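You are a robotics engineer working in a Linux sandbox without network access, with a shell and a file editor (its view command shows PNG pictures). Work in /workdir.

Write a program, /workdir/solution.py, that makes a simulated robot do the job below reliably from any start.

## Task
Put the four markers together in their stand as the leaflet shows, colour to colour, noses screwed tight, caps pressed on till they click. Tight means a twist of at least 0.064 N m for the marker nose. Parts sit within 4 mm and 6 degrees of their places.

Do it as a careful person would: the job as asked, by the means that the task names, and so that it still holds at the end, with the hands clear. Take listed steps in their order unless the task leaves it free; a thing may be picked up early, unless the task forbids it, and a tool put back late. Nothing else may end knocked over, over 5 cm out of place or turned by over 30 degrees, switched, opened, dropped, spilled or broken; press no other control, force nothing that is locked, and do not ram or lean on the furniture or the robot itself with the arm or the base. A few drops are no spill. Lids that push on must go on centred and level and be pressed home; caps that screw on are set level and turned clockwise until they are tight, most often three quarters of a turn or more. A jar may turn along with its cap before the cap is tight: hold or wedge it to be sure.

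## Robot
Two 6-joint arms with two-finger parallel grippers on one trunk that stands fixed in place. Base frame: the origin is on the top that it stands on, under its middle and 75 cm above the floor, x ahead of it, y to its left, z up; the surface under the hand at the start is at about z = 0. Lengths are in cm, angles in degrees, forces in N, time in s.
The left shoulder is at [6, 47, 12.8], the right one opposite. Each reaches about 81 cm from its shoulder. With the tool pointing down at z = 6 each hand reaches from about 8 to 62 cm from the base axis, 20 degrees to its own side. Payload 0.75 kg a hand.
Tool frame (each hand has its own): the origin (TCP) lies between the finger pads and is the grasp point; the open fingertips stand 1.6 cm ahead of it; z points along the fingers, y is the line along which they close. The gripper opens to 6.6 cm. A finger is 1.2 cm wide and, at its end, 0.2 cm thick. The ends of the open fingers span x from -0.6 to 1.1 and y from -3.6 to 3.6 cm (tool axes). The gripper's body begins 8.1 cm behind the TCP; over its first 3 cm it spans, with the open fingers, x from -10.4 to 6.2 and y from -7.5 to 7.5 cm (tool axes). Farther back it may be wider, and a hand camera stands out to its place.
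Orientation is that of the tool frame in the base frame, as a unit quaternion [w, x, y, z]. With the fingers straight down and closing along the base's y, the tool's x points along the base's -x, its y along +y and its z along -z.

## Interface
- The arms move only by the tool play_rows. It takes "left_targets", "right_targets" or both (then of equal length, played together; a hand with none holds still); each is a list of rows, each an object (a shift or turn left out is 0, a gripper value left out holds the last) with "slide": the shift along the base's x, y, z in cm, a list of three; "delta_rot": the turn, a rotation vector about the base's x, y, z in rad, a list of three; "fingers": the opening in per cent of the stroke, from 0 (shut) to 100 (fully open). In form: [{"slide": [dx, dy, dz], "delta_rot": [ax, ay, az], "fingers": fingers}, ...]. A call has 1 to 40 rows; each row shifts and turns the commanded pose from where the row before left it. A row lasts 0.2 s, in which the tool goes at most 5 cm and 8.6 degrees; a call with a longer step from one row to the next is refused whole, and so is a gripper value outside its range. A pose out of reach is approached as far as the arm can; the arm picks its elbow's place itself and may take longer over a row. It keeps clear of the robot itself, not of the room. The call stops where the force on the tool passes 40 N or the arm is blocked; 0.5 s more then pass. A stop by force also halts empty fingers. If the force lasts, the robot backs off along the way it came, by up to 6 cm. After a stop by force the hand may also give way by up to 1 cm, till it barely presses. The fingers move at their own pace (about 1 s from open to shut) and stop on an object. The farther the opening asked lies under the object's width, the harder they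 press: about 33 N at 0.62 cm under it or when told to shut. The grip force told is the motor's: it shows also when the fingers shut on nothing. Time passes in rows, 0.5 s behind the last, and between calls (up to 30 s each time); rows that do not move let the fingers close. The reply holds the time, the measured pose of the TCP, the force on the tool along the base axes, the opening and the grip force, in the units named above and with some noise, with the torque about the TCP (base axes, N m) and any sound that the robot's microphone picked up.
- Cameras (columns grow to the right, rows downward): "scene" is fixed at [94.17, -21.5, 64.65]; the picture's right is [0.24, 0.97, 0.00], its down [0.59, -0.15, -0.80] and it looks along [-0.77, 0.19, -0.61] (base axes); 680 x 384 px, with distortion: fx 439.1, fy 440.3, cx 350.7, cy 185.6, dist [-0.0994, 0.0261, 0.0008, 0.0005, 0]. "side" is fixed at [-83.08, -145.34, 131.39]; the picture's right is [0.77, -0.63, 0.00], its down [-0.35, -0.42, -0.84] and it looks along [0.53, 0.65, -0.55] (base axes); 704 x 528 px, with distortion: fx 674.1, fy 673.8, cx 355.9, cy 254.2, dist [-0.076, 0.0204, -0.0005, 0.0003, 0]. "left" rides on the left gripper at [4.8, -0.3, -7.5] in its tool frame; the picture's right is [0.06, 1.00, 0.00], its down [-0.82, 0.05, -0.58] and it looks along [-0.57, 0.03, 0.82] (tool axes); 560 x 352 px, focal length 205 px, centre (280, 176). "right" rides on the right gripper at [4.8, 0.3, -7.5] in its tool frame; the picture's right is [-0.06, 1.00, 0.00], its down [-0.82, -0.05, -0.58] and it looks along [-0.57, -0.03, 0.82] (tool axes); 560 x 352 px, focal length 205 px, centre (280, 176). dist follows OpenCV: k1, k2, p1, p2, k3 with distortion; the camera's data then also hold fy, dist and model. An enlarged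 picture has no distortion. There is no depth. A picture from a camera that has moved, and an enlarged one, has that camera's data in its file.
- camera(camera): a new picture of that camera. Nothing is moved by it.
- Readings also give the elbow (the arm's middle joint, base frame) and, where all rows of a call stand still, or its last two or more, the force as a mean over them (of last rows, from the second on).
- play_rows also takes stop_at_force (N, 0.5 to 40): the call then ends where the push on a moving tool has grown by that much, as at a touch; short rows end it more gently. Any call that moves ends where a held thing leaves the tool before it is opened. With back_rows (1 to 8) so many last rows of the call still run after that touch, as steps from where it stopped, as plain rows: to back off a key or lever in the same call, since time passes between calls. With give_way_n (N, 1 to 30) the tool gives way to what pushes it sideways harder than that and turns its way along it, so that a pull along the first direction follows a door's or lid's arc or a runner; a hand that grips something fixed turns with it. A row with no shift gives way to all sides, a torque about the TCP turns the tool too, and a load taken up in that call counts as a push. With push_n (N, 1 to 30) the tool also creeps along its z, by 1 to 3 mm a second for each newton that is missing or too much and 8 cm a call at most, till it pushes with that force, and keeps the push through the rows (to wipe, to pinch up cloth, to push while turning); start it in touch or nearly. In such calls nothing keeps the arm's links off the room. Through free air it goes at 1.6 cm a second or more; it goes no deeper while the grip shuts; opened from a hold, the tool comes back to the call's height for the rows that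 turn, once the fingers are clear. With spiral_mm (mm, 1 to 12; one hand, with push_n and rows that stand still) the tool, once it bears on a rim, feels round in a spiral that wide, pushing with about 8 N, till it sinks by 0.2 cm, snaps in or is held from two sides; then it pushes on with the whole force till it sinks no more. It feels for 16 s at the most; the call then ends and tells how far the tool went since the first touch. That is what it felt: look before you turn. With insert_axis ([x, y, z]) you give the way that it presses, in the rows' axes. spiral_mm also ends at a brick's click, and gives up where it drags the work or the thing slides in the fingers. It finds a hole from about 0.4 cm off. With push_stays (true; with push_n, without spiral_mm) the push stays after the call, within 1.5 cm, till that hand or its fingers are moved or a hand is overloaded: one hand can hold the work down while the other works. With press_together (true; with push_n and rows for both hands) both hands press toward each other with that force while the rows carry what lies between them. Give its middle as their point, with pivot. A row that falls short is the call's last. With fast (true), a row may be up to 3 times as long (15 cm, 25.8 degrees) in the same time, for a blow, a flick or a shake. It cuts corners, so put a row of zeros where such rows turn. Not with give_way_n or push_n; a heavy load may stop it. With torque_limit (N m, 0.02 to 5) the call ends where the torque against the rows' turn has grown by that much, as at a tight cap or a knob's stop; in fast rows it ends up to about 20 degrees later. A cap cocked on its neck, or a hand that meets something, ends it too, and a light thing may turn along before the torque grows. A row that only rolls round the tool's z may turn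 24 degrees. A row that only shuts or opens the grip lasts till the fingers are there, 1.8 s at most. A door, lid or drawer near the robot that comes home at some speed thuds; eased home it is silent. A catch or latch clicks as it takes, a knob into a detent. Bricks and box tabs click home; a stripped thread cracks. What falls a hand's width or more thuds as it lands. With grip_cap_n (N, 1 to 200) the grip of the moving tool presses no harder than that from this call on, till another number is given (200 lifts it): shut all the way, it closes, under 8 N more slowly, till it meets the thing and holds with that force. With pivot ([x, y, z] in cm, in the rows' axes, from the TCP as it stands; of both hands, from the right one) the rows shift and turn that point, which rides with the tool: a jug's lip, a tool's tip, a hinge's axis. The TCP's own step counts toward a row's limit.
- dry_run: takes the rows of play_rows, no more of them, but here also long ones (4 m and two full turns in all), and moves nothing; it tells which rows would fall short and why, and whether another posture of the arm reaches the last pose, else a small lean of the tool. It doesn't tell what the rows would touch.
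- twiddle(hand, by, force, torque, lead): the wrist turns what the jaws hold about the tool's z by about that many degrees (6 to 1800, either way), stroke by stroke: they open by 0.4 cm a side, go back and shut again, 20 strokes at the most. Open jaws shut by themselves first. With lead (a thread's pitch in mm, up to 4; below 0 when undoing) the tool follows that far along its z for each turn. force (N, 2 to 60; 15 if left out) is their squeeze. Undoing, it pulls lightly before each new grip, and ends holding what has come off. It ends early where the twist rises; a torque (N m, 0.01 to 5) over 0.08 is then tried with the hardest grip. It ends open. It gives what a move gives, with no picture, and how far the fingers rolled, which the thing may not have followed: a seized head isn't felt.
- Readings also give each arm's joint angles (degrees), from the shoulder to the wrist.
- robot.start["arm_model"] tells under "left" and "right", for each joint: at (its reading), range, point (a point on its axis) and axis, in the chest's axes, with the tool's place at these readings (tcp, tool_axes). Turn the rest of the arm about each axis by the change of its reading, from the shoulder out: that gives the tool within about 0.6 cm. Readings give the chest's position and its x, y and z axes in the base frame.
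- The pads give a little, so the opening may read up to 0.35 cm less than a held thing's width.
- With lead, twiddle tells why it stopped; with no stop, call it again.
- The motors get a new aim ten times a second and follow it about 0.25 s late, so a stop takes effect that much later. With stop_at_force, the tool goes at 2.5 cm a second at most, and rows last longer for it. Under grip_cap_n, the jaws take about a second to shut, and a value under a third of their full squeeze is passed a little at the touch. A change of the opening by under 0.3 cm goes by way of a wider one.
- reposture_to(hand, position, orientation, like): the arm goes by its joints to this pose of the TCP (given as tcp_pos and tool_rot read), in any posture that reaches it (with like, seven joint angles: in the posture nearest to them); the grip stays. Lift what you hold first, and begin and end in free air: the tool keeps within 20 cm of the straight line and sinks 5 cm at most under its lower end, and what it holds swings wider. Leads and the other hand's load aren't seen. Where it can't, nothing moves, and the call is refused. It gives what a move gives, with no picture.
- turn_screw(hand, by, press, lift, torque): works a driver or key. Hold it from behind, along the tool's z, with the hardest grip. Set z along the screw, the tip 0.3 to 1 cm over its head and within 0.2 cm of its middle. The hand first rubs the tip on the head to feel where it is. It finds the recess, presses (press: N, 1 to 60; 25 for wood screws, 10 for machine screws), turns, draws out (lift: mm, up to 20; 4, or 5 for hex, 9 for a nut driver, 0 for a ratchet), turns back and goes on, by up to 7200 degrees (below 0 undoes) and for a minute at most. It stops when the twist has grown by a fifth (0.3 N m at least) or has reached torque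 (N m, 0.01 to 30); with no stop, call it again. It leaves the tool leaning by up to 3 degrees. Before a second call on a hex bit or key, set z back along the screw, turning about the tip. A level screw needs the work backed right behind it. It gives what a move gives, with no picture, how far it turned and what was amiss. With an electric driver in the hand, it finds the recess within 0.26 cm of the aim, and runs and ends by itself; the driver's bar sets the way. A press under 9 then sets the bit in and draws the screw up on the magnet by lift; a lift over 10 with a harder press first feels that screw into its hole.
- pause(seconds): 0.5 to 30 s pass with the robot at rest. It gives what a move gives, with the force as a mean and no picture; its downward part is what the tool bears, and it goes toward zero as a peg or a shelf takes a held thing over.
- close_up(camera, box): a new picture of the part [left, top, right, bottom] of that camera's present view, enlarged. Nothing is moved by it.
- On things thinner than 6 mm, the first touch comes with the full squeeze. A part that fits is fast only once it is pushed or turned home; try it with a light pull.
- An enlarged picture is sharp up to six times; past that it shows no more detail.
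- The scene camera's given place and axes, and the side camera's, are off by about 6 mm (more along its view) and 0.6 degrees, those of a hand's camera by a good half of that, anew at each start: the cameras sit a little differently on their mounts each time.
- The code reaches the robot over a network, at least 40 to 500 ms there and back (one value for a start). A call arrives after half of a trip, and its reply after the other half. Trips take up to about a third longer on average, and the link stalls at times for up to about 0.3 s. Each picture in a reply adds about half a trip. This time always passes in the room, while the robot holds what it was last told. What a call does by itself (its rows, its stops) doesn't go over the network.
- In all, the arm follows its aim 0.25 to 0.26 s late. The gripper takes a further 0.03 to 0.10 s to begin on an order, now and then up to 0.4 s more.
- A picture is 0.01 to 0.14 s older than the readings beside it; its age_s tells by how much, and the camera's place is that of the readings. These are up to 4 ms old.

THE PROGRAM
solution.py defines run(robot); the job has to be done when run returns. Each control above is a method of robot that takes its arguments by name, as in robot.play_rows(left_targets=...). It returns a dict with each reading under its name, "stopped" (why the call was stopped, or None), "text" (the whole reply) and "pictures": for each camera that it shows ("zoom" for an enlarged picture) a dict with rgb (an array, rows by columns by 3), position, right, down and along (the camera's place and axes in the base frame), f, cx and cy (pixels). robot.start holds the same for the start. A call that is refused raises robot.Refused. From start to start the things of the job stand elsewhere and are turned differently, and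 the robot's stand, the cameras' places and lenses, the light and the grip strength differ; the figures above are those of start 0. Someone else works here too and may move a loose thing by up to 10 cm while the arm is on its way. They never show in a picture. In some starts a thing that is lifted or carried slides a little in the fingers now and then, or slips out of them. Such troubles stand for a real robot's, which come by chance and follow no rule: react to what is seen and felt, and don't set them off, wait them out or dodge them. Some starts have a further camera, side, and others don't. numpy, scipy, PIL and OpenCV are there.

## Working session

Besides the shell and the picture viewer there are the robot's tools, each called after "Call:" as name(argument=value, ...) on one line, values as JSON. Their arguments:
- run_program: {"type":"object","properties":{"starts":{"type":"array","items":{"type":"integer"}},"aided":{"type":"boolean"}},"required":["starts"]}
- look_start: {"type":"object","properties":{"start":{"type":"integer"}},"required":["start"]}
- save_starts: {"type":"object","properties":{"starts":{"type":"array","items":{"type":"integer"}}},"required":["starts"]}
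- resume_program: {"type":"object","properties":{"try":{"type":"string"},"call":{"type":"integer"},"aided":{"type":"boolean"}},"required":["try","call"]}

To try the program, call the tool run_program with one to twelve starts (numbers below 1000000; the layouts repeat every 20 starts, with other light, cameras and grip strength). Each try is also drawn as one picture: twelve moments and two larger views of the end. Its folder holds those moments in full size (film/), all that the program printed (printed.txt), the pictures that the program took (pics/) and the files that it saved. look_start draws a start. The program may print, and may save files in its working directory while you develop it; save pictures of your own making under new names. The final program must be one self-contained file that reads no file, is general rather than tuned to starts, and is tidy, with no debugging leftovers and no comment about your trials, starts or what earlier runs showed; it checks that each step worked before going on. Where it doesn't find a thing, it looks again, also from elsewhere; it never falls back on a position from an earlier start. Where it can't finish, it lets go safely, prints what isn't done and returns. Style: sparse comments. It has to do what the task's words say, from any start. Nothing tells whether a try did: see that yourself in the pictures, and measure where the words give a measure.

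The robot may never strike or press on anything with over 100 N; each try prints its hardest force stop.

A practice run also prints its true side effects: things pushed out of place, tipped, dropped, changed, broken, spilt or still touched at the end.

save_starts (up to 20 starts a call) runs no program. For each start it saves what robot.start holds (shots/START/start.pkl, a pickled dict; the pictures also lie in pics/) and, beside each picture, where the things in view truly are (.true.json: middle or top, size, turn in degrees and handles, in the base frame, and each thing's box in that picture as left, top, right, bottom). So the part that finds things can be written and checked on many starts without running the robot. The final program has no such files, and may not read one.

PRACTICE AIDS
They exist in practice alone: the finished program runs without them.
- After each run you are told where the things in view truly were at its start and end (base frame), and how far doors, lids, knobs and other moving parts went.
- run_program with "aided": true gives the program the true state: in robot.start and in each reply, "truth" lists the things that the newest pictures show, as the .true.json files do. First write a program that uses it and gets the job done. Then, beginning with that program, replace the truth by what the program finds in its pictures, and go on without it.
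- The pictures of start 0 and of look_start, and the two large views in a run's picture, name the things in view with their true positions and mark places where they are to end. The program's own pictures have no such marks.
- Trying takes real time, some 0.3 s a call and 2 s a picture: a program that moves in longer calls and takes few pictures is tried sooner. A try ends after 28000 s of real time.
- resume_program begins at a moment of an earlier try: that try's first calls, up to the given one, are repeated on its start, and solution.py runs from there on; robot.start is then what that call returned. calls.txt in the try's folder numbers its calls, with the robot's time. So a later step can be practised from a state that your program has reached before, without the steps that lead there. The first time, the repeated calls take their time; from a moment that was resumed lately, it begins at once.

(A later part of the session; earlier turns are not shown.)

```bash
cd /workdir; ls; cat build.sh; wc -l src/*.py exp/*.py tmp/*.py; cat src/a_geom.py src/b_arm.py
```

```text
__pycache__
build.sh
exp
pics
runs
shots
solution.py
src
start0
tmp
#!/bin/bash
cd /workdir; cat src/[a-y]_*.py ${1:-src/z_main.py} > solution.py; python3 -m py_compile solution.py
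  145 src/a_geom.py
  187 src/b_arm.py
   76 src/c_view.py
  201 src/d_fit.py
   83 src/e_part.py
   46 exp/common.py
   44 exp/e1.py
   73 exp/e2.py
   34 exp/e3.py
   21 exp/e4.py
   19 exp/e5.py
   37 exp/e6.py
   70 exp/lib2.py
   32 tmp/ba.py
   26 tmp/dev.py
   30 tmp/em.py
   15 tmp/fr.py
   40 tmp/kin.py
  153 tmp/main.py
   16 tmp/mont.py
   85 tmp/pnp.py
    6 tmp/show.py
   11 tmp/t1.py
   21 tmp/t2.py
   13 tmp/t3.py
   10 tmp/t4.py
   10 tmp/t5.py
   21 tmp/t6.py
   15 tmp/t7.py
   11 tmp/truths.py
 1551 total
"""Assembles four markers in their stand: barrels, cartridges, noses, caps."""
import numpy as np
import cv2
from scipy.ndimage import map_coordinates

DEG = np.pi / 180
UP = np.array([0.0, 0.0, 1.0])
SIDES = ("left", "right")


class Trouble(Exception):
    """A step did not work out."""


# ---------------------------------------------------------------- geometry

def norm(v):
    return float(np.linalg.norm(v))


def unit(v):
    v = np.asarray(v, float)
    return v / np.maximum(np.linalg.norm(v, axis=-1, keepdims=True), 1e-12)


def rot(v):
    return cv2.Rodrigues(np.asarray(v, float))[0]


def rotvec(R):
    v = np.array([R[2, 1] - R[1, 2], R[0, 2] - R[2, 0], R[1, 0] - R[0, 1]]) / 2
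    s, c = norm(v), (np.trace(R) - 1) / 2
    if s < 1e-6:
        return v if c > 0 else cv2.Rodrigues(R)[0].ravel()
    return v * np.arctan2(s, c) / s


def rot_y(a):
    c, s = np.cos(a), np.sin(a)
    return np.array([[c, 0, s], [0, 1, 0], [-s, 0, c]])


def rot_z(a):
    c, s = np.cos(a), np.sin(a)
    return np.array([[c, -s, 0], [s, c, 0], [0, 0, 1]])


def wrap(a):
    return (a + np.pi) % (2 * np.pi) - np.pi


def heading(v):
    return float(np.arctan2(v[1], v[0]))


def level(a):
    return np.array([np.cos(a), np.sin(a), 0.0])


def angle(a, b):
    return float(np.arctan2(norm(np.cross(a, b)), np.dot(a, b)))


def turn_to(a, b):
    """The shortest rotation that takes direction a to direction b."""
    return rot(unit(np.cross(a, b)) * angle(a, b))


def across(axis):
    u = unit(np.cross(axis, [0, 1, 0] if abs(axis[1]) < 0.8 else [1, 0, 0]))
    return u, np.cross(axis, u)


def attitude(yaw, lean=0.0):
    """Tool pointing down, with its fingers swung by lean toward the heading yaw."""
    return rot_z(yaw) @ rot_y(np.pi - lean)


def orthonormal(M):
    u, _, v = np.linalg.svd(M)
    return u @ v


class Chain:
    """Kinematics of one arm: turret, shoulder, elbow and a spherical wrist."""
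    JOINTS = [0, 1, 3, 4, 5, 6]

    def __init__(self, start, side):
        model = start["arm_model"][side]
        point = np.array(model["point"])
        self.sign = model["axis"][0][2]
        self.base = point[1] + np.round(start["chest position"], 1)
        upper = point[3] - point[1]
        self.upper = norm(upper)
        self.crank = np.arctan2(upper[:2] @ level(self.sign * model["at"][0] * DEG)[:2], upper[2]) - model["at"][1] * DEG
        self.fore = round(norm(point[5] - point[3]), 1)
        self.hand = round(norm(np.array(model["tcp"]) - point[5]), 1)
        self.limits = np.array(model["range"])[self.JOINTS] * DEG

    def links(self, q):
        """Elbow, wrist and TCP, with the axes of forearm and tool."""
        s = self.sign
        turret = rot_z(s * q[0])
        elbow = self.base + turret @ rot_y(q[1] + self.crank)[:, 2] * self.upper
        fore = turret @ rot_y(q[1] + q[2]) @ rot_z(s * q[3])
        wrist = elbow + fore[:, 2] * self.fore
        R = fore @ rot_y(q[4]) @ rot_z(s * q[5])
        return elbow, wrist, wrist + R[:, 2] * self.hand, fore, R

    def forward(self, q):
        _, _, p, _, R = self.links(q)
        return p, R

    def jacobian(self, q):
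        elbow, wrist, p, fore, R = self.links(q)
        s = self.sign
        hinge = rot_z(s * q[0])[:, 1]
        axes = np.array([s * UP, hinge, hinge, s * fore[:, 2], fore[:, 1], s * R[:, 2]])
        at = np.array([self.base, self.base, elbow, wrist, wrist, wrist])
        return np.vstack([np.cross(axes, p - at).T, axes.T])

    def inverse(self, p, R, near=None):
        s = self.sign
        w = p - R[:, 2] * self.hand - self.base
        r, d = norm(w[:2]), norm(w)
        bend = (d * d - self.upper ** 2 - self.fore ** 2) / (2 * self.upper * self.fore)
        if abs(bend) >= 1:
            return None
        bend = np.arccos(bend)
        slope = np.arctan2(r, w[2]) - np.arctan2(self.fore * np.sin(bend), self.upper + self.fore * np.cos(bend))
        q1, q2, q3 = s * heading(w), slope - self.crank, bend + self.crank
        M = (rot_z(s * q1) @ rot_y(q2 + q3)).T @ R
        a, b = np.arctan2(M[1, 2], M[0, 2]), np.arctan2(np.hypot(M[0, 2], M[1, 2]), M[2, 2])
        if b < 1e-5:
            a = 0.0 if near is None else s * near[3]
        if abs(wrap(a - (0.0 if near is None else s * near[3]))) > np.pi / 2:
            a, b = wrap(a + np.pi), -b
        N = (rot_z(a) @ rot_y(b)).T @ M
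        return np.array([q1, q2, q3, s * a, b, s * np.arctan2(N[1, 0], N[0, 0])])

    def loads(self, q):
        """Lever of the hand's weight about each joint, in half metres."""
        J = self.jacobian(q)
        back = -12 * self.forward(q)[1][:, 2]
        return -(J[2] + J[3] * back[1] - J[4] * back[0]) / 50


# ---------------------------------------------------------------- arms

class Arm:
    """One arm. Poses are true ones: readings corrected by the calibration."""

    def __init__(self, robot, side):
        self.robot, self.side = robot, side
        self.chain = Chain(robot.start, side)
        self.cal = np.zeros(18)                 # joint offsets, camera mount, sag
        self.read(robot.start)
        self.cmd = self.q.copy()                # joint command, as far as it is known
        self.way = np.zeros(6)                  # the side on which each joint's friction was last taken up
        self.opening = 6.6
        self.stopped = None
        self.mount = None

    def read(self, reply):
        self.reply = reply
        q = np.array(reply[self.side + "_joint angles"])[Chain.JOINTS] * DEG
        J = self.chain.jacobian(q)[:3]
        miss = np.array(reply[self.side + "_tcp_pos"]) - self.chain.forward(q)[0]
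        self.q = q + J.T @ np.linalg.solve(J @ J.T + 400 * np.eye(3), miss)
        self.width = reply[self.side + "_width"]
        self.force = np.array(reply[self.side + "_force"])

    def error(self, q, cal=None):
        cal = self.cal if cal is None else cal
        return cal[:6] + cal[12:] * self.chain.loads(q)

    def pose(self, q=None, cal=None):
        q = self.q if q is None else q
        return self.chain.forward(q + self.error(q, cal))

    def camera_pose(self, q, cal=None):
        cal = self.cal if cal is None else cal
        p, R = self.pose(q, cal)
        return p + R @ (self.mount[0] + cal[6:9]), R @ rot(cal[9:12]) @ self.mount[1]

    def solve(self, p, R, near=None, margin=3.0):
        """Joint readings at which the tool truly has this pose, or None."""
        q = self.chain.inverse(np.asarray(p, float), R, near)
        if q is None:
            return None
        q = q - self.error(q)
        low, high = self.chain.limits.T
        if np.any(q < low + margin * DEG) or np.any(q > high - margin * DEG) or q[2] < self.chain.crank + 3 * margin * DEG:
            return None
        return q

    def radial(self, p):
        return heading(np.asarray(p)[:2] - self.chain.base[:2])

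    def reach(self, p):
        return norm(np.asarray(p)[:2] - self.chain.base[:2])

    def band(self, q):
        """Half the width of each joint's dead band."""
        return np.array([0.14, 0.25 + 0.6 * abs(self.chain.loads(q)[1]), 0.5, 0.15, 0.2, 0.1]) * DEG

    def lead(self, q, way):
        """How far the command has to stand ahead of the joints."""
        return way * self.band(q) - np.array([0, 0.6 * self.chain.loads(q)[1], 0, 0, 0, 0]) * DEG

    def rows(self, path, pace=4.0, swing=7.5, bias=0.0):
        """Rows through the joint readings in path; also the command and friction state they leave."""
        rows, cmd, way, last = [], self.cmd, self.way, self.q
        for q in path:
            way = np.where(np.abs(q - last) > 0.01 * DEG, np.sign(q - last), way)
            goal = q + self.lead(q, way) + bias
            a, b = self.chain.forward(last), self.chain.forward(q)
            n = int(max(norm(b[0] - a[0]) / pace, norm(rotvec(b[1] @ a[1].T)) / (swing * DEG),
                        np.abs(q - last).max() / (1.5 * swing * DEG)) + 0.999) or 1
            while True:
                aims = [cmd] + [goal + (last - q) * (1 - k / n) for k in range(1, n + 1)]
                poses = [self.chain.forward(c) for c in aims]
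                steps = [(b[0] - a[0], rotvec(b[1] @ a[1].T)) for a, b in zip(poses, poses[1:])]
                if all(norm(s) < 4.9 and norm(w) < 8.4 * DEG for s, w in steps[1:]):
                    break
                n += 1
            for s, w in steps:
                m = int(max(norm(s) / 4.9, norm(w) / (8.4 * DEG))) + 1
                rows += [{"slide": (s / m).tolist(), "delta_rot": (w / m).tolist()} for _ in range(m)]
            cmd, last = goal, q
        return rows, cmd, way

    def play(self, rows, **options):
        """Plays rows; False if they were cut short."""
        for i in range(0, len(rows), 40):
            reply = self.robot.play_rows(**{self.side + "_targets": rows[i:i + 40]}, **options)
            self.read(reply)
            self.stopped = reply["stopped"] or ("out of reach" if "out of reach" in reply["text"] else None)
            if self.stopped:
                return False
        return True

    def resync(self):
        self.way = np.zeros(6)
        self.cmd = self.q + self.lead(self.q, self.way)

    def follow(self, path, pace=4.0, swing=7.5, free=True, rest=0, fingers=None, bias=0.0, **options):
        """Moves through joint readings. In free air the miss at the end corrects the command's estimate."""
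        before = self.q
        rows, cmd, way = self.rows(path, pace, swing, bias)
        if fingers is not None:
            self.opening = fingers
            rows[0]["fingers"] = 100 * fingers / 6.6
        if not self.play(rows + [{} for _ in range(rest)], **options):
            self.resync()
            return False
        self.cmd, self.way = cmd, way
        if free:
            swept = np.abs(np.diff([before] + list(path), axis=0)).sum(0) > 0.5 * DEG
            slack = self.cmd - self.q - self.lead(self.q, 0)
            band = self.band(self.q)
            self.cmd = self.q + self.lead(self.q, 0) + np.where(swept, way * band, np.clip(slack, -band, band))
        return True

    def line(self, p, R=None, start=None, step=2.0):
        """Joint readings along a straight line to the pose, or None."""
        q = self.q if start is None else start
        p0, R0 = self.pose(q)
        w = np.zeros(3) if R is None else rotvec(R @ R0.T)
        n = int(max(norm(p - p0) / step, norm(w) / (7 * DEG))) + 1
        path = []
        for k in range(1, n + 1):
            nxt = self.solve(p0 + (p - p0) * k / n, rot(w * k / n) @ R0, q, margin=1.5)
            if nxt is None or np.abs(nxt - q).max() > 40 * DEG:
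                return None
            q = nxt
            path.append(q)
        return path

    def slide(self, p, R=None, pace=2.0, **options):
        path = self.line(np.asarray(p, float), R, step=pace)
        if path is None:
            raise Trouble("the %s arm cannot reach that pose" % self.side)
        return self.follow(path, pace, **options)

    def settle(self, p, R, tolerance=0.04, tip=np.zeros(3), onward=-UP, tries=4):
        """Comes to the pose with the friction taken up for a stroke along onward."""
        goal = self.solve(p, R, self.q, margin=1.5)
        if goal is None:
            raise Trouble("the %s arm cannot reach that pose" % self.side)
        rate = np.linalg.lstsq(self.chain.jacobian(goal + self.error(goal)), np.r_[onward, 0, 0, 0], rcond=1e-3)[0]
        rate = np.clip(rate, -3 * DEG, 3 * DEG)
        run_up = np.where(rate < -0.02 * DEG, -1, 1) * np.maximum(0.8 * np.abs(rate), 0.6 * DEG)
        for _ in range(tries):
            if not self.follow([goal - run_up, goal - run_up, goal - 0.4 * run_up, goal], pace=2.0, rest=1):
                raise Trouble("the %s arm was stopped: %s" % (self.side, self.stopped))
            at, axes = self.pose()
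            miss = at + axes @ tip - p - R @ tip
            if norm(np.cross(miss, onward)) < tolerance and abs(miss @ onward) < 3 * tolerance:
                break
        return miss

    def nudge(self, miss, drops, **options):
        """Fine move without turning: one row for each drop, and sideways by miss.

        The turret is left in the middle of its dead band unless it has to move."""
        before = self.q
        wrist = self.chain.links(before)[1]
        out = level(self.radial(wrist))
        side = np.cross(UP, out) * self.chain.sign
        aside = miss @ side if abs(miss @ side) > 0.035 else 0.0
        way = np.sign(aside)
        slack = self.band(before)[0] * self.reach(wrist)
        shifts = np.outer(drops, -UP)
        shifts[0] += (aside + (0.8 * way - self.way[0]) * slack) * side + (miss @ out) * out
        shifts = np.round(shifts, 2)
        if not self.play([{"slide": s.tolist()} for s in shifts], **options):
            self.resync()
            return False
        moved = self.q - before
        p, R = self.chain.forward(self.cmd)
        cmd = self.chain.inverse(p + shifts.sum(0), R, self.cmd)
        self.cmd = self.cmd + moved if cmd is None else cmd
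        way = 0.8 * way + (aside - moved[0] * self.reach(wrist)) / slack
        self.way = np.where(np.abs(moved) > 0.15 * DEG, np.sign(moved), self.way)
        self.way[0] = np.sign(moved[0]) if abs(moved[0]) > 0.04 * DEG else np.clip(way, -1, 1)
        return True

    def grip(self, opening, **options):
        self.opening = opening
        self.play([{"fingers": float(np.clip(100 * opening / 6.6, 0, 100))}], **options)
        return self.width
```

```bash
cd /workdir; cat src/c_view.py src/d_fit.py src/e_part.py
```

```text
# ---------------------------------------------------------------- pictures

class View:
    """A picture with its camera's pose and lens."""

    def __init__(self, picture, arm=None):
        self.rgb = picture["rgb"]
        self.img = cv2.GaussianBlur(self.rgb.astype(np.float32), (0, 0), 0.6)
        self.size = np.array(self.rgb.shape[1::-1])
        self.f = np.array([picture["f"], picture.get("fy", picture["f"])], float)
        self.centre = np.array([picture["cx"], picture["cy"]]) - 0.5
        self.dist = np.array(picture["dist"], float) if picture.get("dist") is not None else None
        self.C = np.array(picture["position"], float)
        self.R = orthonormal(np.array([picture["right"], picture["down"], picture["along"]], float).T)
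        self.arm = arm
        if arm is not None:
            self.width = arm.width
            R = self.R @ arm.mount[1].T
            q = arm.q.copy()
            for _ in range(2):
                p0, R0 = arm.chain.forward(q)
                weight = np.array([1, 1, 1, 60, 60, 60.0])
                J = arm.chain.jacobian(q) * weight[:, None]
                miss = np.r_[self.C - arm.mount[2] - R @ arm.mount[0] - p0, rotvec(R @ R0.T)] * weight
                q = q + np.linalg.solve(J.T @ J + np.eye(6), J.T @ miss)
            self.q = q
            self.update()

    def update(self):
        self.C, self.R = self.arm.camera_pose(self.q)
        self.tool = self.arm.pose(self.q)

    def project(self, X, shift=None):
        C, R = self.C, self.R
        if shift is not None:
            C, R = C + shift[:3], rot(shift[3:]) @ R
        Y = (np.asarray(X) - C) @ R
        u = Y[..., :2] / np.maximum(Y[..., 2:], 0.3)
        if self.dist is not None:
            k1, k2, p1, p2, k3 = self.dist
            x, y = u[..., 0], u[..., 1]
            r = np.minimum(x * x + y * y, 1.5)
            g = 1 + r * (k1 + r * (k2 + r * k3))
            u = np.stack([x * g + 2 * p1 * x * y + p2 * (r + 2 * x * x), y * g + p1 * (r + 2 * y * y) + 2 * p2 * x * y], -1)
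        return u * self.f + self.centre

    def rays(self, uv):
        u = (np.asarray(uv, float) - self.centre) / self.f
        if self.dist is not None:
            u = cv2.undistortPoints(u.reshape(-1, 1, 2), np.eye(3), self.dist).reshape(u.shape)
        return unit(np.concatenate([u, np.ones_like(u[..., :1])], -1) @ self.R.T)

    def on_plane(self, uv, z):
        d = self.rays(uv)
        return self.C + d * (z - self.C[2]) / np.minimum(d[..., 2:], -1e-3)

    def inside(self, uv, margin=2):
        return np.all((uv >= margin) & (uv <= self.size - 1 - margin), -1)

    def sample(self, uv, img=None):
        img = self.img if img is None else img
        flat = np.asarray(uv, np.float32).reshape(-1, 2)
        pad = np.zeros((-len(flat) % 1024, 2), np.float32)
        out = cv2.remap(img, np.vstack([flat, pad]).reshape(-1, 1024, 2), None, cv2.INTER_LINEAR, borderMode=cv2.BORDER_REPLICATE)
        return out.reshape((-1,) + img.shape[2:])[:len(flat)].reshape(uv.shape[:-1] + img.shape[2:])


def find_mount(arm):
    """The hand camera's nominal place and axes in the tool frame, and the constant shift of its reported place."""
    start = arm.robot.start
    view = View(start["pictures"][arm.side])
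    R = orthonormal(np.array(start["arm_model"][arm.side]["tool_axes"]).T)
    place = np.array([4.8, 0.29 * arm.chain.sign, -7.48])
    arm.mount = place, R.T @ view.R, view.C - np.array(start[arm.side + "_tcp_pos"]) - R @ place


# ---------------------------------------------------------------- fitting outlines to pictures

def stiffness(shift, turn, frame=np.eye(3), lever=np.zeros(3)):
    """Information matrix of a pose from its spreads (cm, degrees) along the axes of frame, at lever from its origin."""
    W = np.zeros((6, 6))
    W[:3, :3] = frame @ np.diag(np.broadcast_to(shift, 3) ** -2.0) @ frame.T
    W[3:, 3:] = frame @ np.diag((np.broadcast_to(turn, 3) * DEG) ** -2.0) @ frame.T
    M = np.eye(6)
    M[:3, 3:] = np.cross(np.eye(3), lever).T
    return M.T @ W @ M


class Stand:
    TOP, PITCH, ASIDE, RING, HALF = 3.7, 6.6, 0.6, 2.19, (13.5, 4.0)

    def __init__(self, xy, yaw):
        self.o, self.R = np.array([xy[0], xy[1], self.TOP]), rot_z(yaw)

    def socket(self, i):
        return self.o + self.R @ [(i - 1.5) * self.PITCH, self.ASIDE, 0]

    def circle(self, i, r, n=24):
        a = np.arange(n) * 2 * np.pi / n
        return self.socket(i) + r * np.c_[np.cos(a), np.sin(a), 0 * a] @ self.R.T

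    def outline(self, view):
        """Edge points, their tangents, outward directions and the expected step in brightness outward."""
        P, N, step = [], [], []
        for i in range(4):
            ring = self.circle(i, self.RING, 40)
            P.append(ring)
            N.append(unit(ring - self.socket(i)))
            step.append(np.ones(40))
        for k, n in ((0, 16), (1, 50)):
            for s in (-1, 1):
                along = np.linspace(-0.95, 0.95, n)[:, None] * self.HALF[1 - k] * self.R[:, 1 - k]
                P.append(self.o + s * self.HALF[k] * self.R[:, k] + along)
                N.append(np.tile(s * self.R[:, k], (n, 1)))
                step.append(np.zeros(n))
        P, N = np.vstack(P), np.vstack(N)
        return P, np.cross(self.R[:, 2], N), N, np.concatenate(step)

    def hides(self, view, P):
        return np.zeros(len(P), bool)


def finger_mask(view, uv):
    if view.arm is None:
        return np.zeros(len(uv), bool)
    d = view.rays(uv) @ view.tool[1]
    eye = (view.C - view.tool[0]) @ view.tool[1]
    hit = np.zeros(len(uv), bool)
    for x in (-0.6, 0.0, 0.6, 1.2, 2.0):
        t = (x - eye[0]) / np.minimum(d[:, 0], -1e-3)
        y, z = eye[1] + t * d[:, 1], eye[2] + t * d[:, 2]
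        back = 1.75 - z
        inner = np.abs(y) - view.width / 2
        hit |= (back > 0) & (abs(x) < 0.7 + 0.25 * back) & (inner > -0.15) & (inner < 0.5 + 0.9 * back)
    return hit


def find_edges(view, uv, normal, step, reach):
    """Offsets along the normals to the likeliest edges, their strengths and the sign of their step in brightness."""
    s = np.arange(-reach - 1.5, reach + 1.6, 0.5)
    side = normal[:, ::-1] * [1, -1]
    line = uv[:, None] + s[None, :, None] * normal[:, None]
    v = sum(view.sample(line + k * side[:, None]) for k in (-1, 0, 1)) / 3
    d = v[:, 2:] - v[:, :-2]
    grey = d.mean(-1)
    g = np.sqrt(grey ** 2 + 3 * ((d - grey[..., None]) ** 2).mean(-1))
    dark = v.min(-1)
    wrong = step[:, None] * (dark[:, 2:] - dark[:, :-2]) < 0
    s = s[1:-1]
    peak = np.zeros(g.shape, bool)
    peak[:, 1:-1] = (g[:, 1:-1] >= g[:, :-2]) & (g[:, 1:-1] >= g[:, 2:])
    score = np.sqrt(g) * np.exp(-0.5 * (s / (0.8 * reach)) ** 2) * peak * ~wrong
    i, j = np.arange(len(uv)), np.clip(score.argmax(1), 1, len(s) - 2)
    a, b, c = g[i, j - 1], g[i, j], g[i, j + 1]
    offset = s[j] + np.clip(0.25 * (a - c) / np.minimum(a - 2 * b + c, -1e-6), -0.25, 0.25)
    return offset, np.where(score[i, j] > 0, b, 0), np.sign(grey[i, j])


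def refine(views, bodies, reaches=(5, 3.5, 2.5, 2, 2), others=()):
    """Fits bodies and cameras, each given as (thing, stiffness or None to hold it), to the edges in the views.

    Returns the share of each body's outline that was matched, its count of points and the information matrix."""
    things = [(b, W, "o") for b, W in bodies] + [(v, W, "C") for v, W in views]
    n = 6 * len(things) + len(views)
    prior = np.eye(n) * 1e12
    for k, (_, W, _) in enumerate(things):
        if W is not None:
            prior[6 * k:6 * k + 6, 6 * k:6 * k + 6] = W
    prior[-len(views):, -len(views):] = np.eye(len(views)) / 0.2 ** 2
    moved = np.zeros(n)
    screens = [b for b, _ in bodies] + list(others)
    for reach in reaches:
        A, y, strength, owner = [np.zeros((0, n))], [np.zeros(0)], [np.zeros(0)], [np.zeros(0, int)]
        for j, (view, _) in enumerate(views):
            for k, (body, _) in enumerate(bodies):
                P, T, N, step = body.outline(view)
                uv = view.project(P)
                keep = view.inside(uv, 3) & ((P - view.C) @ view.R[:, 2] > 1)
                P, T, N, step, uv = P[keep], T[keep], N[keep], step[keep], uv[keep]
                keep = ~finger_mask(view, uv)
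                for screen in screens:
                    keep &= ~screen.hides(view, P) if screen is not body else True
                if not keep.any():
                    continue
                P, T, N, step, uv = P[keep], T[keep], N[keep], step[keep], uv[keep]
                D = np.stack([view.project(P + 1e-3 * e) - uv for e in np.eye(3)], -1) / 1e-3
                normal = unit(np.einsum("nij,nj->ni", D, T))[:, ::-1] * [1, -1]
                normal *= np.where(np.einsum("ni,nij,nj->n", normal, D, N) < 0, -1, 1)[:, None]
                offset, g, sign = find_edges(view, uv, normal, step, reach)
                G = np.einsum("ni,nij->nj", normal, D)
                J = np.zeros((len(P), n))
                c = 6 * (len(bodies) + j)
                J[:, 6 * k:6 * k + 6] = np.hstack([G, np.cross(P - body.o, G)])
                J[:, c:c + 6] = -np.hstack([G, np.cross(P - view.C, G)])
                J[:, j - len(views)] = sign
                A.append(J)
                y.append(offset - sign * moved[j - len(views)])
                strength.append(g)
                owner.append(np.full(len(P), k))
        A, y, strength, owner = np.vstack(A), np.concatenate(y), np.concatenate(strength), np.concatenate(owner)
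        trust = np.clip(strength / 6 - 0.2, 0, 1) / (0.25 * reach) ** 2
        x = np.zeros(n)
        for scale in (0.6, 0.4, 0.25, 0.2, 0.2):
            w = trust / (1 + ((y - A @ x) / (scale * reach)) ** 2) ** 2
            H = A.T @ (A * w[:, None])
            x = np.linalg.solve(H + prior, A.T @ (w * y) - prior @ moved)
        moved += x
        for k, (thing, W, name) in enumerate(things):
            if W is not None:
                setattr(thing, name, getattr(thing, name) + x[6 * k:6 * k + 3])
                thing.R = rot(x[6 * k + 3:6 * k + 6]) @ thing.R
    good = (np.abs(y - A @ x) < 0.4 * reaches[-1]) & (strength > 2.5)
    counts = [int((owner == k).sum()) for k in range(len(bodies))]
    return [good[owner == k].sum() / max(c, 1) for k, c in enumerate(counts)], counts, H


def ring_contrast(view, stand, shifts):
    """For each shift of the camera: how much darker the rings are than the top around them."""
    inner = np.vstack([stand.circle(i, 1.8, 16) for i in range(4)])
    outer = np.vstack([stand.circle(i, 2.65, 16) for i in range(4)])
    uv = np.array([view.project(np.array([inner, outer]), s) for s in shifts])
    dark = view.sample(uv, view.img.min(-1))
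    a, b = dark[:, 0], dark[:, 1]
    seen = view.inside(uv).all(1) & (a > 0.3 * np.percentile(a, 75))
    return (np.clip((b - a) / (a + b + 20), -0.2, 0.2) * view.inside(uv).all(1) * (seen | (a < b))).sum(1)


def sight_stand(view, stand, spread, others=()):
    """Finds the camera's pose against the stand; returns it with its information matrix, or None."""
    kept = view.C, view.R
    grid = np.arange(-spread, spread + 0.1, 1.0) * DEG
    turns = np.arange(-spread, spread + 0.1, 2.0) * DEG / 2
    shifts = np.array([[0, 0, 0, x, y, z] for x in grid for y in grid for z in turns])
    view.R = rot(shifts[np.argmax(ring_contrast(view, stand, shifts) - 3 * np.linalg.norm(shifts, axis=1)), 3:]) @ view.R
    zoom = view.f[0] / 205 if view.arm else 1
    share, count, H = refine([(view, stiffness(1.5, 4))], [(stand, None)], (6 * zoom, 5 * zoom, 4, 3, 2, 2, 2), others)
    found = view.C - stand.o, view.R
    view.C, view.R = kept
    if share[0] < 0.6 or share[0] * count[0] < 100:
        return None
    H = H[6:, 6:]
    H = H[:6, :6] - np.outer(H[:6, 6], H[:6, 6]) / (H[6, 6] + 25)
    cover = np.linalg.inv(H + stiffness(3, 8)) + np.diag([0.015] * 3 + [0.04 * DEG] * 3) ** 2
    root = np.linalg.inv(np.linalg.cholesky(cover))
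    return view, stand.R.T @ found[0], stand.R.T @ found[1], root


def calibrate(arms, stand, sightings):
    """Joint offsets, camera mounts and the stand's pose that best explain the sightings of the stand."""
    spread = np.r_[np.array([2, 2, 2, 4, 3, 2]) * DEG, [0.3] * 3, [0.35 * DEG] * 3, np.array([0.01, 0.4, 0.4, 0.4, 0.6, 0.01]) * DEG]
    spread = np.r_[spread, spread, 3, 3, 5 * DEG]
    centre = np.r_[np.zeros(36), stand.o[:2], heading(stand.R[:, 0])]
    x = np.r_[arms["left"].cal, arms["right"].cal, centre[36:]]

    def misses(x, sighting):
        view, C, R, root = sighting
        k = 18 * SIDES.index(view.arm.side)
        at, axes = view.arm.camera_pose(view.q, x[k:k + 18])
        turn = rot_z(x[38])
        return root @ np.r_[turn @ C + [x[36], x[37], stand.TOP] - at, rotvec(turn @ R @ axes.T)]

    for scale in (1e3, 30, 10, 4, 4):
        H, b = np.diag(spread ** -2.0), (centre - x) / spread ** 2
        for sighting in sightings:
            r = misses(x, sighting)
            J = np.zeros((6, 39))
            k = 18 * SIDES.index(sighting[0].arm.side)
            for i in list(range(k, k + 18)) + [36, 37, 38]:
                J[:, i] = (misses(x + 1e-5 * np.eye(39)[i], sighting) - r) / 1e-5
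            w = 1 / (1 + (norm(r) / scale) ** 2)
            H, b = H + w * J.T @ J, b - w * J.T @ r
        x = x + np.linalg.solve(H, b)
    arms["left"].cal, arms["right"].cal = x[:18], x[18:36]
    stand.o, stand.R = np.array([x[36], x[37], stand.TOP]), rot_z(x[38])
    return [norm(misses(x, sighting)) for sighting in sightings]


# ---------------------------------------------------------------- parts

# Outer profiles as (height, radius) from the foot up; circles seen as edges as (height, radius, radius of the wall
# that it lies on or 0 for a rim); stretches of the profile that carry the part's colour.
SHAPES = {
    "barrel": dict(profile=[(0, 1.06), (0.08, 1.135), (8.48, 1.135), (8.5, 0.98), (9.5, 0.98)],
                   circles=[(0.04, 1.1), (1.1, 1.135), (3.87, 1.135), (7.85, 1.135), (9.5, 0.96), (9.5, 0.79)],
                   colour=[(0.1, 1.0), (4.0, 7.7)], white=[(1.25, 3.8), (7.95, 9.5)]),
    "cartridge": dict(profile=[(0, 0.61), (0.04, 0.65), (10.3, 0.65), (10.6, 0.42)],
                      circles=[(0.02, 0.64), (9.38, 0.65), (10.6, 0.42)],
                      colour=[(0.1, 9.3)], white=[(9.5, 10.6)]),
    "nose": dict(profile=[(0, 1.28), (2.45, 1.28), (2.65, 1.1), (2.66, 0.85), (3.7, 0.85), (5.1, 0.45), (5.12, 0.3), (5.5, 0.28), (6.0, 0.12)],
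                 circles=[(0, 1.28), (2.5, 1.25)], colour=[(0.1, 5.8)], white=[]),
    "cap": dict(profile=[(0, 1.18), (3.85, 1.18), (4.0, 1.03)],
                circles=[(0, 1.18), (3.92, 1.12)], colour=[(0.1, 4.0)], white=[]),
}


class Part:
    """A solid of revolution with its foot at o and its axis along the third column of R."""

    def __init__(self, kind, colour, foot, axis=UP):
        self.kind, self.colour = kind, colour
        self.shape = SHAPES[kind]
        self.h, self.r = np.array(self.shape["profile"]).T
        self.length, self.radius = self.h[-1], self.r.max()
        self.o, self.R = np.array(foot, float), turn_to(UP, unit(axis))
        self.sunk = []

    @property
    def axis(self):
        return self.R[:, 2]

    def at(self, h):
        return self.o + np.multiply.outer(h, self.axis)

    def blocks(self, eye, P, grow):
        """Whether the solid, grown by grow, lies between the eye and each point."""
        a, d = (P - self.o) @ self.R, unit(eye - P) @ self.R
        flat = np.maximum((d[:, :2] ** 2).sum(1), 1e-6)
        nearest = -(a[:, :2] * d[:, :2]).sum(1) / flat
        half = np.sqrt(np.maximum((self.radius + grow) ** 2 - ((a[:, :2] + nearest[:, None] * d[:, :2]) ** 2).sum(1), 0) / flat)
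        rate = np.where(np.abs(d[:, 2]) < 1e-4, 1e-4, d[:, 2])
        ends = np.sort([(-grow - a[:, 2]) / rate, (self.length + grow - a[:, 2]) / rate], 0)
        t0 = np.maximum(np.maximum(nearest - half, ends[0]), 0)
        t1 = np.minimum(np.minimum(nearest + half, ends[1]), np.linalg.norm(eye - P, axis=1))
        X = a[:, None] + (t0[:, None] + (t1 - t0)[:, None] * np.linspace(0.03, 0.97, 9))[..., None] * d[:, None]
        within = np.linalg.norm(X[..., :2], axis=-1) < np.interp(X[..., 2], self.h, self.r) + grow
        return (t1 > t0) & within.any(1)

    def hides(self, view, P):
        return self.blocks(view.C, P, 0.06)

    def outline(self, view, gap=0.16):
        eye = (view.C - self.o) @ self.R
        far, toward = norm(eye[:2]), heading(eye)
        P, T, N = [], [], []
        for h0, r0, h1, r1 in zip(self.h, self.r, self.h[1:], self.r[1:]):
            slope = (r1 - r0) / (h1 - h0)
            c = (r0 + slope * (eye[2] - h0)) / max(far, 1e-6)
            if h1 - h0 < 0.25 or abs(c) >= 0.98:
                continue
            t = np.linspace(0, 1, int((h1 - h0) / gap) + 3)[1:-1, None]
            for a in toward + np.arccos(c) * np.array([-1, 1]):
                P.append((r0 + t * (r1 - r0)) * level(a) + (h0 + t * (h1 - h0)) * UP)
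                T.append(np.tile(unit(slope * level(a) + UP), (len(t), 1)))
                N.append(np.tile(level(a), (len(t), 1)))
        for h, r in self.shape["circles"]:
            n = int(2 * np.pi * r / gap)
            a = toward + np.arange(n) * 2 * np.pi / n
            out = np.c_[np.cos(a), np.sin(a), 0 * a]
            P.append(r * out + h * UP)
            T.append(np.cross(UP, out))
            N.append(out)
        P, T, N = np.vstack(P), np.vstack(T), np.vstack(N)
        keep = np.ones(len(P), bool)
        for h0, h1 in self.sunk:
            keep &= (P[:, 2] < h0) | (P[:, 2] > h1)
        P, T, N = self.o + P[keep] @ self.R.T, T[keep] @ self.R.T, N[keep] @ self.R.T
        keep = ~self.blocks(view.C, P, -0.03)
        return P[keep], T[keep], N[keep], np.zeros(keep.sum())
```

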